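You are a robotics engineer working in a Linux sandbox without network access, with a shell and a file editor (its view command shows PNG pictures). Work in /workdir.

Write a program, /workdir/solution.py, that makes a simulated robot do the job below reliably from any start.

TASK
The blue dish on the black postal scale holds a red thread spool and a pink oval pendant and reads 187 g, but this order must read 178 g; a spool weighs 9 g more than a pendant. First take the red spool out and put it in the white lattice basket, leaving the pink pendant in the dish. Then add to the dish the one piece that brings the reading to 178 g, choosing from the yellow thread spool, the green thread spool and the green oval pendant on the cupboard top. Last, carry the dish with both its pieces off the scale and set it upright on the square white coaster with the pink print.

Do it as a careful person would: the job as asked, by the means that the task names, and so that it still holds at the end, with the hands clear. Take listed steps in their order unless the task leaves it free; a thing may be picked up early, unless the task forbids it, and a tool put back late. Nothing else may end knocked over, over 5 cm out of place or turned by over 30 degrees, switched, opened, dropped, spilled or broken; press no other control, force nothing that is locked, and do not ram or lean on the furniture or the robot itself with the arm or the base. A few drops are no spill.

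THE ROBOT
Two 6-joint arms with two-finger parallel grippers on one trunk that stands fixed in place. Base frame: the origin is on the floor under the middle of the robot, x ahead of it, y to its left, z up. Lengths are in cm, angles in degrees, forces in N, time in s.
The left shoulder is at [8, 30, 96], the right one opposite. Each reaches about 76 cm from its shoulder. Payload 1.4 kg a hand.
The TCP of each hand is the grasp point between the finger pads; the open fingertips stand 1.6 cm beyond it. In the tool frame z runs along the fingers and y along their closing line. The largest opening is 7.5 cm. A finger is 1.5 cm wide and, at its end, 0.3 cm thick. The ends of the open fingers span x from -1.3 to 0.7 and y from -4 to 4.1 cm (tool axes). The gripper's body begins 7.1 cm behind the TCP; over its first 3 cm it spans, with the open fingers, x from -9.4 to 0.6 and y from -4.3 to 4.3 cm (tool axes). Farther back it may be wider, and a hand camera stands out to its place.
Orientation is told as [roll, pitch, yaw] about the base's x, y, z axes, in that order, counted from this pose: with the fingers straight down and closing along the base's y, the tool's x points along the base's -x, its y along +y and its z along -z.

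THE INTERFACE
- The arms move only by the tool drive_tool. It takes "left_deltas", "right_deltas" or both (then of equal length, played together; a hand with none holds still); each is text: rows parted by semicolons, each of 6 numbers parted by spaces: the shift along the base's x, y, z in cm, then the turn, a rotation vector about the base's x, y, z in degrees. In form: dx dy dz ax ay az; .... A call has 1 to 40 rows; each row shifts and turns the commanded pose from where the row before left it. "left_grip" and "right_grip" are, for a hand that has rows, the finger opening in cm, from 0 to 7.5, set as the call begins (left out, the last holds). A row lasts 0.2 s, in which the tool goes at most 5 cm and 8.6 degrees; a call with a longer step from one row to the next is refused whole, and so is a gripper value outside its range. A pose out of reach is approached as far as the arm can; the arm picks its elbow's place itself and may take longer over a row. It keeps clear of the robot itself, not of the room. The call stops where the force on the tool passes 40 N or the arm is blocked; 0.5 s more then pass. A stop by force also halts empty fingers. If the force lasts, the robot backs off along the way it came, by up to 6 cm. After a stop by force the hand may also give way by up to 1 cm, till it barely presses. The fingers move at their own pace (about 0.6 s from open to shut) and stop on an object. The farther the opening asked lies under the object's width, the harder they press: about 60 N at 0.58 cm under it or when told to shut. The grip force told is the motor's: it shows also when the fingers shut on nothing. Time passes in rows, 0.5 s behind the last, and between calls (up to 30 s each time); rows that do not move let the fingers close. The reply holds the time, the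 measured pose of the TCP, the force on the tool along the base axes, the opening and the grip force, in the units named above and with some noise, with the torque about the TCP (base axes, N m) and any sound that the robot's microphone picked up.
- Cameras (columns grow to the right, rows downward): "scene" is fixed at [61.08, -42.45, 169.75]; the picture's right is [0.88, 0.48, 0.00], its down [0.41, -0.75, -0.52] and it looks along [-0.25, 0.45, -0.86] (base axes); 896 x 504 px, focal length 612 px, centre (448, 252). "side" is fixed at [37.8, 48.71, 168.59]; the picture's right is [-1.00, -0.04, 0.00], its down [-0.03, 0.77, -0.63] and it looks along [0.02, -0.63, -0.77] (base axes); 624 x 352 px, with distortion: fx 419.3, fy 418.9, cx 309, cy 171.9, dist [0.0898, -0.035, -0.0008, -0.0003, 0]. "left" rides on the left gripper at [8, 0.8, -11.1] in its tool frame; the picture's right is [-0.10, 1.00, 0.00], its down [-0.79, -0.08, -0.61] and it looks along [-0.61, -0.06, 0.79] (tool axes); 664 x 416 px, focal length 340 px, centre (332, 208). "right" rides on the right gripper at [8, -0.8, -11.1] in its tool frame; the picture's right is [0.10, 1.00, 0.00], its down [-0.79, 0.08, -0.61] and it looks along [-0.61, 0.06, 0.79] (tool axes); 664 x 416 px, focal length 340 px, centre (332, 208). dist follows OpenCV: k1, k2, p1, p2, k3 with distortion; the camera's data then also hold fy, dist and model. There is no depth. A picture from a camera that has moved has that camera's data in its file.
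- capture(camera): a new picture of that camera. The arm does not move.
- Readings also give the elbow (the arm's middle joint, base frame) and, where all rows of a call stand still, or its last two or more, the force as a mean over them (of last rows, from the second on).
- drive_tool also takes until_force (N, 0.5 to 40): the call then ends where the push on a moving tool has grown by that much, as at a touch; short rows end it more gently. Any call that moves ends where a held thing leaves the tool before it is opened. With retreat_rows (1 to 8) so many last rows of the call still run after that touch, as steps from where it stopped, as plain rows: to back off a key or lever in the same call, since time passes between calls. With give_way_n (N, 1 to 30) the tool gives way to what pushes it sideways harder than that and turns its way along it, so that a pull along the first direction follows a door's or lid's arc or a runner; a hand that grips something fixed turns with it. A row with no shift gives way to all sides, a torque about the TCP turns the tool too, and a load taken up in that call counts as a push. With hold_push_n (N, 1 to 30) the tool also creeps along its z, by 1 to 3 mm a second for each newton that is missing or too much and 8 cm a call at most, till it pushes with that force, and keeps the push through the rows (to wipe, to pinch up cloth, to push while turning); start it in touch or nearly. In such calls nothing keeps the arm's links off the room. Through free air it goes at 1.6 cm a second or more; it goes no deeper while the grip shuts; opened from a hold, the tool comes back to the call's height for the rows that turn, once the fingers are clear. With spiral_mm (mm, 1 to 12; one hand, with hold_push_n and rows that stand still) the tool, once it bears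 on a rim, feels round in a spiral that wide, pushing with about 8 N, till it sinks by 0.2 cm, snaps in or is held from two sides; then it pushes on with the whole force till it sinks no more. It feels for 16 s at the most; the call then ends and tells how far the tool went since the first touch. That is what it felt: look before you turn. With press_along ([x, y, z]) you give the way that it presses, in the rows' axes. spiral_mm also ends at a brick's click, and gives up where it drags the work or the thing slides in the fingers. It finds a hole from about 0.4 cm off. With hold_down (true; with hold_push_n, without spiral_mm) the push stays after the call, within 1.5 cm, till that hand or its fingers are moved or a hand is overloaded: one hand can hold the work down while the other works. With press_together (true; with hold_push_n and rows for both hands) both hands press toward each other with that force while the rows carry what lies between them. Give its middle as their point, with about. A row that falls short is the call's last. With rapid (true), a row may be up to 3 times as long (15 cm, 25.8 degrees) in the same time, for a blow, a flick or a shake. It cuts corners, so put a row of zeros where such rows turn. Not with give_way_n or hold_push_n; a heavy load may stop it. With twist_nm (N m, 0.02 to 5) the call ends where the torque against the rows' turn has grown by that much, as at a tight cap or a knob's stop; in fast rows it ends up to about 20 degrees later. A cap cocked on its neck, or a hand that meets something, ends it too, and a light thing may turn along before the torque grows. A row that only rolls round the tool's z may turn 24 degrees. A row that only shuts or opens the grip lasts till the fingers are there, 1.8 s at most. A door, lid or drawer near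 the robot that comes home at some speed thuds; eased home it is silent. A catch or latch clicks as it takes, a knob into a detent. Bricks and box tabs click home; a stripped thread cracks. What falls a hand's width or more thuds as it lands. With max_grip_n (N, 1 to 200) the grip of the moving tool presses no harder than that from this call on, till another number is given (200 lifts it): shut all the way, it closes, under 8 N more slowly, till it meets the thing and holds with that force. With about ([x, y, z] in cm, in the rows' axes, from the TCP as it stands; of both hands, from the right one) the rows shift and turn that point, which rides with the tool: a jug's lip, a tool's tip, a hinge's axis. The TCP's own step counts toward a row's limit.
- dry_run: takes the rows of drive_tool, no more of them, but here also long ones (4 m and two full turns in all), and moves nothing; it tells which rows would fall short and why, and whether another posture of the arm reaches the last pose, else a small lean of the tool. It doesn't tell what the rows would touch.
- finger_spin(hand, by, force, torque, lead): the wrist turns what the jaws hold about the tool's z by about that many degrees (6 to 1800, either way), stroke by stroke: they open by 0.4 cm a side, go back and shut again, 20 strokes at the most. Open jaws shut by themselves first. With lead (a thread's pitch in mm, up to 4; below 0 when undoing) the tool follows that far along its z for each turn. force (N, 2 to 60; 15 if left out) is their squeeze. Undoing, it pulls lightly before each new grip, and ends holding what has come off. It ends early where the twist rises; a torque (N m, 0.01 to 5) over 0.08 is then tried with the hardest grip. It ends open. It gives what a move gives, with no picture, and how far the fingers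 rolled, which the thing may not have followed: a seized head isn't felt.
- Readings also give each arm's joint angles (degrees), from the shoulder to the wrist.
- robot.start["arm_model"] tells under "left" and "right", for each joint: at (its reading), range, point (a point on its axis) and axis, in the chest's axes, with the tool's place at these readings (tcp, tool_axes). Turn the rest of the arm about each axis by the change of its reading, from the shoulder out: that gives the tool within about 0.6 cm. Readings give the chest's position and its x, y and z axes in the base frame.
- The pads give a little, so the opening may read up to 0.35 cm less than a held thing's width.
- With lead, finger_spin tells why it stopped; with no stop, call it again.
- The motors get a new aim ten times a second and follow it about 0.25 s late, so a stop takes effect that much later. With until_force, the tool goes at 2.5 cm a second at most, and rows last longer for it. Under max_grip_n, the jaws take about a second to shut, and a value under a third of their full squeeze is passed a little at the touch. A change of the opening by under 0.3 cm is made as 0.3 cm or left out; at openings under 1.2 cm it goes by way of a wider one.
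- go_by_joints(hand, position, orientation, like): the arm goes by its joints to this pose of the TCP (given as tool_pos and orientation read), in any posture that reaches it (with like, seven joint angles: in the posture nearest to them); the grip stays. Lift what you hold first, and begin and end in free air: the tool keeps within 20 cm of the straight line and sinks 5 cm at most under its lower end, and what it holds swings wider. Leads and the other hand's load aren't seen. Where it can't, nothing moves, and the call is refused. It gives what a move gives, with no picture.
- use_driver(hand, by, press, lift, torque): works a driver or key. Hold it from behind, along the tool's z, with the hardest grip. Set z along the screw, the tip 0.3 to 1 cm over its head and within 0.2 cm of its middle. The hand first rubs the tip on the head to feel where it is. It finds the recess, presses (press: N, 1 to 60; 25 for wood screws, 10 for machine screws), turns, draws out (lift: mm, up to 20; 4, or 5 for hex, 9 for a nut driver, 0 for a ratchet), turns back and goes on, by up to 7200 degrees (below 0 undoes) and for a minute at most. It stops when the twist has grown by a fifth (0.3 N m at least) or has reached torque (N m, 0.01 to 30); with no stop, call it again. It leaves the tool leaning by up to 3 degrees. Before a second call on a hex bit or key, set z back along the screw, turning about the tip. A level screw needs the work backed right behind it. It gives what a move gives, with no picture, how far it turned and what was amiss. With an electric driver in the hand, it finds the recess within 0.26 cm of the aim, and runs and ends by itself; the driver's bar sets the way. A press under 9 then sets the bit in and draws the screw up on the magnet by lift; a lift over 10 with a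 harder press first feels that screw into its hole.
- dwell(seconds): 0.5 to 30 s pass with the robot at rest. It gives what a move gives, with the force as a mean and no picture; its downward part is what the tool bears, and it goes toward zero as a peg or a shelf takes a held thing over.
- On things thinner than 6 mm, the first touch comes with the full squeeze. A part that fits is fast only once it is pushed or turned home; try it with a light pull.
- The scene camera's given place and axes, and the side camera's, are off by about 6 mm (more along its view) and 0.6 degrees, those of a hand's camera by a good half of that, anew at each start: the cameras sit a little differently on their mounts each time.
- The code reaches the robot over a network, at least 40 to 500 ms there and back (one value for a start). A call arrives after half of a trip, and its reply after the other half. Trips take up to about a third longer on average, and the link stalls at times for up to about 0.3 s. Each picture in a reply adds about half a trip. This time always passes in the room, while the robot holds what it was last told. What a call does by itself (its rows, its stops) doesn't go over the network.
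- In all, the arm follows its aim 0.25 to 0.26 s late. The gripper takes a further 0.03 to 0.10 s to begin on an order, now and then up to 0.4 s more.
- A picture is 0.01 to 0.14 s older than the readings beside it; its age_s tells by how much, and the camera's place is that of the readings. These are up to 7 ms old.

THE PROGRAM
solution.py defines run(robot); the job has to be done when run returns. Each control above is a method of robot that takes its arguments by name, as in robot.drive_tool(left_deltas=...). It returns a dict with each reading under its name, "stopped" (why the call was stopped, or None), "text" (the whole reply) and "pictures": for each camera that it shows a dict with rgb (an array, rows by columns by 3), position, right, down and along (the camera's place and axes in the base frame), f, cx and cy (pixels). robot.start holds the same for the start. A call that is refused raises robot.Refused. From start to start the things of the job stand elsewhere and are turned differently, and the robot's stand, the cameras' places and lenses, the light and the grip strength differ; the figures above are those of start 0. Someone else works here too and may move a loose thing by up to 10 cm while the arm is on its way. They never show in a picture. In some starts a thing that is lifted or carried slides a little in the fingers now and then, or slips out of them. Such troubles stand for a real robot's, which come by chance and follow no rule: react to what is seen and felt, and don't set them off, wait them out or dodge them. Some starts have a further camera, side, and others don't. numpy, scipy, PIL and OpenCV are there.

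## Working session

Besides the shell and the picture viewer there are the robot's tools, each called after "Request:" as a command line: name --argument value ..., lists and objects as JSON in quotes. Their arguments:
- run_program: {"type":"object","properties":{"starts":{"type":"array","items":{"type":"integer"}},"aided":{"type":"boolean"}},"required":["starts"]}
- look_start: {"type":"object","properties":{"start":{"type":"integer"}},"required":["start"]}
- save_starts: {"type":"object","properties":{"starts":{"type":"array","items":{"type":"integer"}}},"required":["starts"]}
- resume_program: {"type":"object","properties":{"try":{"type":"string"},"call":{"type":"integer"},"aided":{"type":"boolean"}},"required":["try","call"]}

Start 0 reads:
clock: 0.0
left_tool_pos: [39.9, 30.07, 88.63]
left_orientation: [0.5, -0.5, -0.4]
left_force: [0.5, 0.8, 0.0]
left_moment: [-0.03, 0.03, 0.02]
left_grip_width: 7.49
left_grasp_force: 0.1
left_joint angles: [0.2, 26.6, 0.0, 93.0, 59.9, 90.5, -0.3]
left_elbow: [19.79, 30.0, 119.58]
right_tool_pos: [30.65, -29.79, 88.47]
right_orientation: [0.3, -0.3, 0.6]
right_force: [0.7, -0.6, -0.5]
right_moment: [-0.03, 0.0, -0.01]
right_grip_width: 7.49
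right_grasp_force: 0.0
right_joint angles: [0.3, 7.9, 0.0, 118.3, 53.5, 89.7, -0.3]
right_elbow: [11.61, -29.98, 122.19]
chest position: [-0.0, 0.01, 96.0]
chest axes: [[1.0, 0.0, 0.0], [0.0, 1.0, 0.0], [0.0, 0.0, 1.0]]
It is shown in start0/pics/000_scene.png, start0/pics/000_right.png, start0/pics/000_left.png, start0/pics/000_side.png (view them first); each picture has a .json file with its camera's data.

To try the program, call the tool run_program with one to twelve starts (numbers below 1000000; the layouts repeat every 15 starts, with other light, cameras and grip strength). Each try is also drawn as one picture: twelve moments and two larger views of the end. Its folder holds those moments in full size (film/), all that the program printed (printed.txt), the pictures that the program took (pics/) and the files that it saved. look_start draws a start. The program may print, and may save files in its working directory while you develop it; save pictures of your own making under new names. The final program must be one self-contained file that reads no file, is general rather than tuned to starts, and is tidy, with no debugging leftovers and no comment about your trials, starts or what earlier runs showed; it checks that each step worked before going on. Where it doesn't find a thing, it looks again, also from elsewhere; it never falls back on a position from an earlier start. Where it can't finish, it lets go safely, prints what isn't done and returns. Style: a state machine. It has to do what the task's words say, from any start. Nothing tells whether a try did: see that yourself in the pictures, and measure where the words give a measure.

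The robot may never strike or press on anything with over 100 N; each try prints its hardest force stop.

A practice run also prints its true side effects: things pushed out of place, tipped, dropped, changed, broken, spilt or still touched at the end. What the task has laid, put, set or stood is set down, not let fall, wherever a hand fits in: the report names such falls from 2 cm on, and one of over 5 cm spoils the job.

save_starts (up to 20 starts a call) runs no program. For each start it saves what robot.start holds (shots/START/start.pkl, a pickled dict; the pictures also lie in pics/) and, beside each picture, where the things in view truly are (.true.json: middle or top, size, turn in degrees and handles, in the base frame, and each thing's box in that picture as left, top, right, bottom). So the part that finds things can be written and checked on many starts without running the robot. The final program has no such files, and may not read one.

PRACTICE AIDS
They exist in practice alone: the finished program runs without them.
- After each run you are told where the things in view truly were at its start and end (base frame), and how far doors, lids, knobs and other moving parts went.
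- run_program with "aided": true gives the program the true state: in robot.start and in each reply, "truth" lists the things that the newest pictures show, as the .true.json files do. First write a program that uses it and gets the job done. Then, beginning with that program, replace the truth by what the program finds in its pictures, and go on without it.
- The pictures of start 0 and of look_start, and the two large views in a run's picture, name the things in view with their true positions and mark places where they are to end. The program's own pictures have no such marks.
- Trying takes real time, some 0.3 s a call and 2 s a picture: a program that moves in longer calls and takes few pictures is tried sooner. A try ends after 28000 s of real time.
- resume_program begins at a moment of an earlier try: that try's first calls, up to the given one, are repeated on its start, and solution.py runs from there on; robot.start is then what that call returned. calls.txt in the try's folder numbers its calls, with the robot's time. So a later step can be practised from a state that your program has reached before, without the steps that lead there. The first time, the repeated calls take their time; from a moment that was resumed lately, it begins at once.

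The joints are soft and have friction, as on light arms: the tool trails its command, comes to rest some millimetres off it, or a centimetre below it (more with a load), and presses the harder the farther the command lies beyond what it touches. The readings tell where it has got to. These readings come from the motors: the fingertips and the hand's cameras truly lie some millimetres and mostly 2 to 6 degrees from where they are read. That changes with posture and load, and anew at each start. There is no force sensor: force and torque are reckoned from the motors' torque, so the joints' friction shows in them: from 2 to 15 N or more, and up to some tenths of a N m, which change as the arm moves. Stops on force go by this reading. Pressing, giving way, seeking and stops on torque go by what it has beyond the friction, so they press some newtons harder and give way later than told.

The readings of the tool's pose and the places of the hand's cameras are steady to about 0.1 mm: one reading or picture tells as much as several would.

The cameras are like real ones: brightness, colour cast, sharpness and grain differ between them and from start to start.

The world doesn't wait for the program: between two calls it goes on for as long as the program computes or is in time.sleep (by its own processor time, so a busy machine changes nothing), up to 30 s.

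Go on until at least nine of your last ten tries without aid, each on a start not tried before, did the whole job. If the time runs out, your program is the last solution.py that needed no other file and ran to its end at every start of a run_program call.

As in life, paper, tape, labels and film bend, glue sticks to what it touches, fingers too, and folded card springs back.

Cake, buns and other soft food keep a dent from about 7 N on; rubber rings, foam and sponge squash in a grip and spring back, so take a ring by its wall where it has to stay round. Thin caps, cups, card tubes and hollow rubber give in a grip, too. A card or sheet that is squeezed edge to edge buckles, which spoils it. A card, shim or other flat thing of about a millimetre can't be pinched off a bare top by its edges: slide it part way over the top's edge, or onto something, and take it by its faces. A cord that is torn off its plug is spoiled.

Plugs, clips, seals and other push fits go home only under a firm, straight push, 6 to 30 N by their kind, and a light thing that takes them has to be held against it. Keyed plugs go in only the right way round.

```bash
cd /workdir; ls -laR . | head -50; for f in start0/pics/*.json; do echo $f; cat $f; echo; done; nproc; python3 -c "import numpy, scipy, cv2, PIL; print(numpy.__version__, scipy.__version__, cv2.__version__, PIL.__version__)"; pip list 2>/dev/null | head -50
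```

```text
.:
total 16
drwxr-xr-x  4 agent agent 4096 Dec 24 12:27 .
drwxr-xr-x 22 root  root  4096 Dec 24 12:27 ..
drwxr-xr-x  2 agent agent 4096 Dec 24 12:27 pics
drwxr-xr-x  3 agent agent 4096 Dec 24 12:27 start0

./pics:
total 8
drwxr-xr-x 2 agent agent 4096 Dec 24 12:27 .
drwxr-xr-x 4 agent agent 4096 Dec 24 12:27 ..

./start0:
total 12
drwxr-xr-x 3 agent agent 4096 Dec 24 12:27 .
drwxr-xr-x 4 agent agent 4096 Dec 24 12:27 ..
drwxr-xr-x 2 agent agent 4096 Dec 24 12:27 pics

./start0/pics:
total 1588
drwxr-xr-x 2 agent agent   4096 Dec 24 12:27 .
drwxr-xr-x 3 agent agent   4096 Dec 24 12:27 ..
-rw-r--r-- 1 agent agent    194 Jan  1  1970 000_left.json
-rw-r--r-- 1 agent agent 273966 Jan  1  1970 000_left.png
-rw-r--r-- 1 agent agent    192 Jan  1  1970 000_right.json
-rw-r--r-- 1 agent agent 346751 Jan  1  1970 000_right.png
-rw-r--r-- 1 agent agent    195 Jan  1  1970 000_scene.json
-rw-r--r-- 1 agent agent 672934 Jan  1  1970 000_scene.png
-rw-r--r-- 1 agent agent    274 Jan  1  1970 000_side.json
-rw-r--r-- 1 agent agent 300033 Jan  1  1970 000_side.png
start0/pics/000_left.json
{"position": [31.8, 30.8, 99.71], "right": [0.1047, 0.9944, 0.0089], "down": [0.7813, -0.0879, 0.6179], "along": [0.6154, -0.0577, -0.7861], "f": 339.5, "cx": 332.0, "cy": 208.0, "age_s": 0.029}
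start0/pics/000_right.json
{"position": [22.61, -30.69, 99.52], "right": [-0.1079, 0.9942, 0.0033], "down": [0.783, 0.083, 0.6165], "along": [0.6126, 0.069, -0.7873], "f": 339.5, "cx": 332.0, "cy": 208.0, "age_s": 0.04}
start0/pics/000_scene.json
{"position": [61.08, -42.45, 169.75], "right": [0.8756, 0.483, 0.0], "down": [0.4135, -0.7497, -0.5167], "along": [-0.2496, 0.4525, -0.8561], "f": 612.3, "cx": 448.0, "cy": 252.0, "age_s": 0.033}
start0/pics/000_side.json
{"position": [37.8, 48.71, 168.59], "right": [-0.9994, -0.0357, 0.0], "down": [-0.0276, 0.7737, -0.633], "along": [0.0226, -0.6326, -0.7742], "f": 419.3, "cx": 309.0, "cy": 171.9, "fy": 418.9, "dist": [0.0898, -0.035, -0.0008, -0.0003, 0], "model": "radial", "age_s": 0.025}
2
2.3.5 1.16.1 4.12.0 12.3.0
```

View /workdir/start0/pics/000_scene.png

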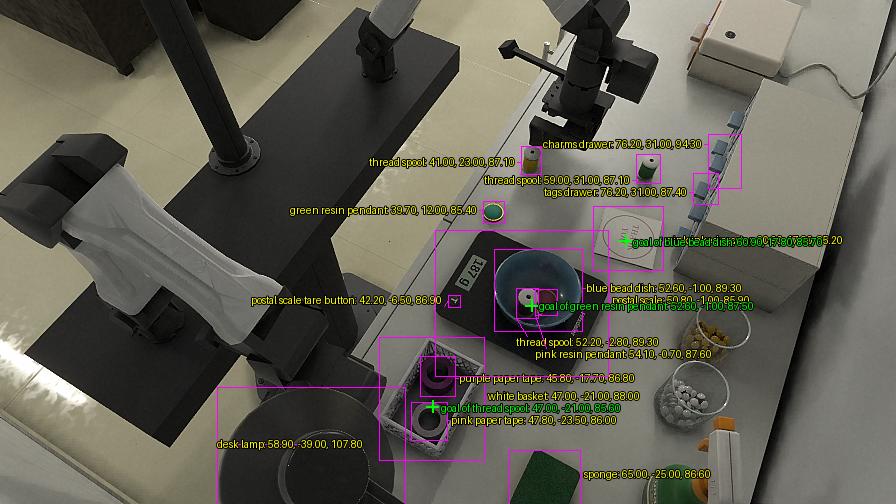

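View /workdir/start0/pics/000_right.png

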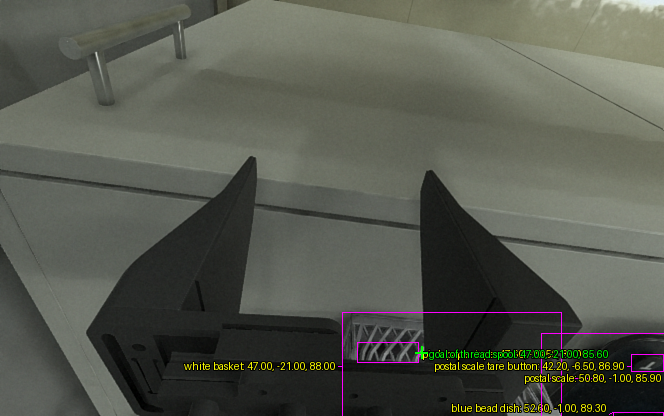

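View /workdir/start0/pics/000_left.png

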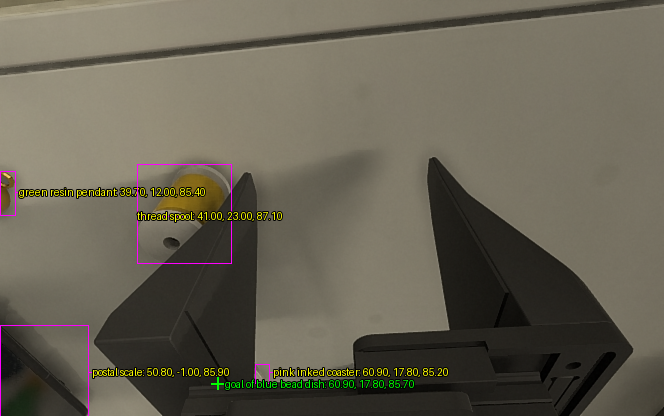

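View /workdir/start0/pics/000_side.png

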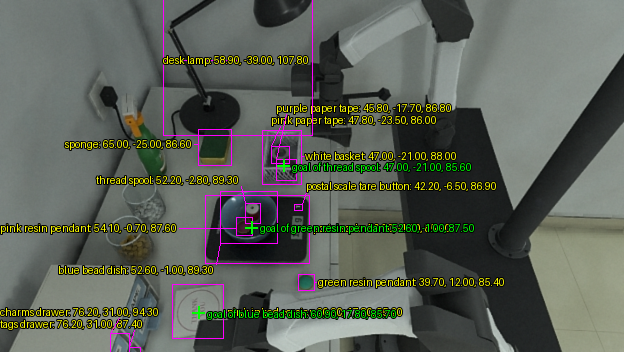

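Request:
save_starts --starts '[0,1,2,3,4,5,6,7,8,9,10,11,12,13,14,15,16,17,18,19]'

```text
shots/0: start.pkl, pics/000_scene.true.json, pics/000_right.true.json, pics/000_left.true.json, pics/000_side.true.json
shots/1: start.pkl, pics/000_scene.true.json, pics/000_right.true.json, pics/000_left.true.json, pics/000_side.true.json
shots/2: start.pkl, pics/000_scene.true.json, pics/000_right.true.json, pics/000_left.true.json, pics/000_side.true.json
shots/3: start.pkl, pics/000_scene.true.json, pics/000_right.true.json, pics/000_left.true.json, pics/000_side.true.json
shots/4: start.pkl, pics/000_scene.true.json, pics/000_right.true.json, pics/000_left.true.json, pics/000_side.true.json
shots/5: start.pkl, pics/000_scene.true.json, pics/000_right.true.json, pics/000_left.true.json, pics/000_side.true.json
shots/6: start.pkl, pics/000_scene.true.json, pics/000_right.true.json, pics/000_left.true.json, pics/000_side.true.json
shots/7: start.pkl, pics/000_scene.true.json, pics/000_right.true.json, pics/000_left.true.json, pics/000_side.true.json
start 8: the simulator could not run this start; take another
shots/9: start.pkl, pics/000_scene.true.json, pics/000_right.true.json, pics/000_left.true.json, pics/000_side.true.json
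shots/10: start.pkl, pics/000_scene.true.json, pics/000_right.true.json, pics/000_left.true.json, pics/000_side.true.json
shots/11: start.pkl, pics/000_scene.true.json, pics/000_right.true.json, pics/000_left.true.json, pics/000_side.true.json
shots/12: start.pkl, pics/000_scene.true.json, pics/000_right.true.json, pics/000_left.true.json, pics/000_side.true.json
shots/13: start.pkl, pics/000_scene.true.json, pics/000_right.true.json, pics/000_left.true.json, pics/000_side.true.json
shots/14: start.pkl, pics/000_scene.true.json, pics/000_right.true.json, pics/000_left.true.json, pics/000_side.true.json
shots/15: start.pkl, pics/000_scene.true.json, pics/000_right.true.json, pics/000_left.true.json, pics/000_side.true.json
shots/16: start.pkl, pics/000_scene.true.json, pics/000_right.true.json, pics/000_left.true.json, pics/000_side.true.json
shots/17: start.pkl, pics/000_scene.true.json, pics/000_right.true.json, pics/000_left.true.json, pics/000_side.true.json
shots/18: start.pkl, pics/000_scene.true.json, pics/000_right.true.json, pics/000_left.true.json, pics/000_side.true.json
shots/19: start.pkl, pics/000_scene.true.json, pics/000_right.true.json, pics/000_left.true.json, pics/000_side.true.json
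```

```bash
cd /workdir; ls shots/0 shots/0/pics; cat shots/0/pics/000_scene.true.json; python3 -c "
import pickle
d=pickle.load(open('shots/0/start.pkl','rb'))
for k,v in d.items():
    if k=='pictures':
        for c,p in v.items(): print(c,{a:(b.shape if hasattr(b,'shape') else b) for a,b in p.items()})
    else: print(k,repr(v))
"
```

```text
shots/0:
pics
start.pkl

shots/0/pics:
000_left.json
000_left.png
000_left.true.json
000_right.json
000_right.png
000_right.true.json
000_scene.json
000_scene.png
000_scene.true.json
000_side.json
000_side.png
000_side.true.json
{"time_s": 0.0, "things": [{"name": "thread spool", "centre": [52.2, -2.8, 89.3], "size": [2.8, 2.8, 4.3], "yaw": -94.0, "tilt": 0, "foot_top_z": [87.2, 91.5], "box": [516, 288, 538, 318]}, {"name": "white basket", "centre": [47.0, -21.0, 88.0], "size": [12.5, 8.5, 6.0], "yaw": -90.0, "tilt": 0, "foot_top_z": [85.0, 91.0], "box": [379, 337, 484, 460]}, {"name": "green resin pendant", "centre": [39.7, 12.0, 85.4], "size": [4.5, 3.4, 0.9], "yaw": 100.0, "tilt": 0, "foot_top_z": [84.9, 85.8], "box": [483, 201, 504, 223]}, {"name": "blue bead dish", "centre": [52.6, -1.0, 89.3], "size": [12.4, 12.1, 5.1], "yaw": -90.0, "tilt": 0, "foot_top_z": [86.8, 91.9], "box": [494, 249, 582, 331]}, {"name": "pink inked coaster", "centre": [60.9, 17.8, 85.2], "size": [9.5, 9.5, 0.4], "yaw": -80.0, "tilt": 0, "foot_top_z": [85.0, 85.4], "box": [593, 206, 663, 270]}, {"name": "thread spool", "centre": [41.0, 23.0, 87.1], "size": [2.8, 2.8, 4.3], "yaw": -90.0, "tilt": 0, "foot_top_z": [85.0, 89.3], "box": [521, 146, 541, 174]}, {"name": "pink paper tape", "centre": [47.8, -23.5, 86.0], "size": [4.8, 4.8, 1.5], "yaw": -141.0, "tilt": 0, "foot_top_z": [85.3, 86.8], "box": [411, 402, 447, 440]}, {"name": "thread spool", "centre":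 [59.0, 31.0, 87.1], "size": [2.8, 2.8, 4.3], "yaw": -90.0, "tilt": 0, "foot_top_z": [85.0, 89.3], "box": [636, 154, 660, 183]}, {"name": "purple paper tape", "centre": [45.8, -17.7, 86.8], "size": [4.8, 4.8, 3.0], "yaw": -141.0, "tilt": 0, "foot_top_z": [85.3, 88.3], "box": [420, 356, 455, 396]}, {"name": "postal scale tare button", "centre": [42.2, -6.5, 86.9], "handles": [[42.2, -6.5, 87.1]], "moves": "slides", "axis": [0.0, 0.0, -1.0], "now": -0.0, "shut_open": [0.0, 0.2], "box": [448, 295, 460, 307]}, {"name": "postal scale", "centre": [50.8, -1.0, 85.9], "size": [17.0, 22.0, 1.8], "yaw": -90.0, "tilt": 0, "foot_top_z": [85.0, 86.8], "box": [435, 230, 608, 376]}, {"name": "pink resin pendant", "centre": [54.1, -0.7, 87.6], "size": [4.5, 3.4, 0.9], "yaw": -87.0, "tilt": 0, "foot_top_z": [87.1, 88.0], "box": [535, 289, 557, 315]}, {"name": "sponge", "centre": [65.0, -25.0, 86.6], "corners": [[68.0, -29.5, 85.3], [68.0, -20.5, 85.3], [62.0, -20.5, 85.3], [62.0, -29.5, 87.9]], "top_z": 88.2, "box": [509, 450, 580, 504]}, {"name": "desk lamp", "centre": [58.9, -39.0, 107.8], "size": [17.0, 37.4, 45.6], "yaw": -90.0, "tilt": 0, "foot_top_z": [85.0, 130.6], "box": [217, 387, 405, 504]}, {"name": "tags drawer", "centre": [76.2, 31.0, 87.4], "handles": [[68.0, 31.0, 87.1]], "moves": "slides", "axis": [-1.0, 0.0, 0.0], "now": 0.0, "shut_open": [0.0, 11.0], "box": [693, 173, 718, 204]}, {"name": "charms drawer", "centre": [76.2, 31.0, 94.3], "handles": [[68.0, 31.0, 94.0]], "moves": "slides", "axis": [-1.0, 0.0, 0.0], "now": 0.0, "shut_open": [0.0, 11.0], "box": [708, 134, 741, 188]}]}stopped None
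text 'clock: 0.0\nleft_tool_pos: [39.9, 30.07, 88.63]\nleft_orientation: [0.5, -0.5, -0.4]\nleft_force: [0.5, 0.8, 0.0]\nleft_moment: [-0.03, 0.03, 0.02]\nleft_grip_width: 7.49\nleft_grasp_force: 0.1\nleft_joint angles: [0.2, 26.6, 0.0, 93.0, 59.9, 90.5, -0.3]\nleft_elbow: [19.79, 30.0, 119.58]\nright_tool_pos: [30.65, -29.79, 88.47]\nright_orientation: [0.3, -0.3, 0.6]\nright_force: [0.7, -0.6, -0.5]\nright_moment: [-0.03, 0.0, -0.01]\nright_grip_width: 7.49\nright_grasp_force: 0.0\nright_joint angles: [0.3, 7.9, 0.0, 118.3, 53.5, 89.7, -0.3]\nright_elbow: [11.61, -29.98, 122.19]\nchest position: [-0.0, 0.01, 96.0]\nchest axes: [[1.0, 0.0, 0.0], [0.0, 1.0, 0.0], [0.0, 0.0, 1.0]]'
clock 0.0
left_tool_pos [39.9, 30.07, 88.63]
left_orientation [0.5, -0.5, -0.4]
left_force [0.5, 0.8, 0.0]
left_moment [-0.03, 0.03, 0.02]
left_grip_width 7.49
left_grasp_force 0.1
left_joint angles [0.2, 26.6, 0.0, 93.0, 59.9, 90.5, -0.3]
left_elbow [19.79, 30.0, 119.58]
right_tool_pos [30.65, -29.79, 88.47]
right_orientation [0.3, -0.3, 0.6]
right_force [0.7, -0.6, -0.5]
right_moment [-0.03, 0.0, -0.01]
right_grip_width 7.49
right_grasp_force 0.0
right_joint angles [0.3, 7.9, 0.0, 118.3, 53.5, 89.7, -0.3]
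right_elbow [11.61, -29.98, 122.19]
chest position [-0.0, 0.01, 96.0]
chest axes [[1.0, 0.0, 0.0], [0.0, 1.0, 0.0], [0.0, 0.0, 1.0]]
scene {'position': (3,), 'right': (3,), 'down': (3,), 'along': (3,), 'f': 612.3, 'cx': 448.0, 'cy': 252.0, 'age_s': 0.033, 'rgb': (504, 896, 3)}
right {'position': (3,), 'right': (3,), 'down': (3,), 'along': (3,), 'f': 339.5, 'cx': 332.0, 'cy': 208.0, 'age_s': 0.04, 'rgb': (416, 664, 3)}
left {'position': (3,), 'right': (3,), 'down': (3,), 'along': (3,), 'f': 339.5, 'cx': 332.0, 'cy': 208.0, 'age_s': 0.029, 'rgb': (416, 664, 3)}
side {'position': (3,), 'right': (3,), 'down': (3,), 'along': (3,), 'f': 419.3, 'cx': 309.0, 'cy': 171.9, 'fy': 418.9, 'dist': (5,), 'model': 'radial', 'age_s': 0.025, 'rgb': (352, 624, 3)}
arm_model {'left': {'at': [0.15, 26.64, 0.0, 93.0, 59.89, 90.51, -0.28], 'range': [[-148.0, 173.0], [-88.0, 118.0], [0.0, 0.0], [2.0, 175.0], [-88.0, 88.0], [2.0, 178.0], [-118.0, 118.0]], 'point': [[6.0, 30.0, -4.09], [8.0, 29.99, 0.0], [8.0, 29.99, 0.0], [19.84, 29.96, 23.6], [44.1, 29.89, 16.7], [48.11, 29.89, 9.33], [44.19, 29.93, 5.77]], 'axis': [[0.0, 0.0, -1.0], [0.0027, 1.0, 0.0], [0.0, 0.0, 0.0], [0.0027, 1.0, 0.0], [0.0027, 1.0, 0.0], [1.0, -0.0027, 0.0083], [-0.0083, -0.0089, 0.9999]], 'slides': [False, False, False, False, False, False, False], 'tcp': [39.9, 30.08, -7.37], 'tool_axes': [[-0.9999, 0.0077, -0.0082], [0.0076, 0.9999, 0.009], [0.0083, 0.0089, -0.9999]]}, 'right': {'at': [0.31, 7.87, 0.0, 118.31, 53.52, 89.75, -0.27], 'range': [[-148.0, 173.0], [-88.0, 118.0], [0.0, 0.0], [2.0, 175.0], [-88.0, 88.0], [2.0, 178.0], [-118.0, 118.0]], 'point': [[6.0, -30.0, -4.09], [8.0, -29.99, 0.0], [8.0, -29.99, 0.0], [11.62, -29.97, 26.15], [34.93, -29.84, 16.53], [38.92, -29.82, 9.15], [34.99, -29.83, 5.6]], 'axis': [[0.0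, 0.0, 1.0], [-0.0054, 1.0, 0.0], [0.0, 0.0, 0.0], [-0.0054, 1.0, 0.0], [-0.0054, 1.0, 0.0], [-1.0, -0.0054, -0.0051], [0.0051, 0.0045, -1.0]], 'slides': [False, False, False, False, False, False, False], 'tcp': [30.65, -29.81, -7.52], 'tool_axes': [[-0.9999, -0.0101, -0.0051], [-0.0101, 0.9999, 0.0044], [0.0051, 0.0045, -1.0]]}}
```

```bash
cd /workdir; cat > summ.py <<'E'
import json,glob,pickle,sys,os
for s in sorted(int(x) for x in os.listdir('shots')):
    d=pickle.load(open(f'shots/{s}/start.pkl','rb'))
    th={}
    for f in glob.glob(f'shots/{s}/pics/*.true.json'):
        for t in json.load(open(f))['things']:
            th[(t['name'],tuple(t['centre']))]=t
    print('==',s,d['left_tool_pos'],d['right_tool_pos'],d['chest position'],d['scene']['position'],d['scene']['f'],d['scene']['rgb'].shape,'side' in d and d['side']['position'])
    for k in sorted(th):
        t=th[k]
        if 'drawer' in k[0]: 
            print('  ',k[0],t['centre'],t['handles']); continue
        print('  ',k[0],t['centre'],t.get('size'),t.get('yaw'),t.get('tilt'),t.get('foot_top_z'))
E
python3 summ.py | head -330
```

```text
Traceback (most recent call last):
  File "/workdir/summ.py", line 8, in <module>
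    print('==',s,d['left_tool_pos'],d['right_tool_pos'],d['chest position'],d['scene']['position'],d['scene']['f'],d['scene']['rgb'].shape,'side' in d and d['side']['position'])
                                                                            ~^^^^^^^^^
KeyError: 'scene'
```

```bash
cd /workdir; python3 -c "
from PIL import Image
import os
ss=sorted(int(x) for x in os.listdir('shots'))
for g in range(0,len(ss),4):
    W=Image.new('RGB',(1792,1008))
    for i,s in enumerate(ss[g:g+4]):
        im=Image.open(f'shots/{s}/pics/000_scene.png'); print(s,im.size)
        W.paste(im.resize((896,504)),((i%2)*896,(i//2)*504))
    W.save(f'pics/m{g//4}.png')
"
```

```text
0 (896, 504)
1 (896, 504)
2 (896, 504)
3 (896, 504)
4 (896, 504)
5 (896, 504)
6 (896, 504)
7 (896, 504)
9 (896, 504)
10 (896, 504)
11 (896, 504)
12 (896, 504)
13 (896, 504)
14 (896, 504)
15 (896, 504)
16 (896, 504)
17 (896, 504)
18 (896, 504)
19 (896, 504)
```

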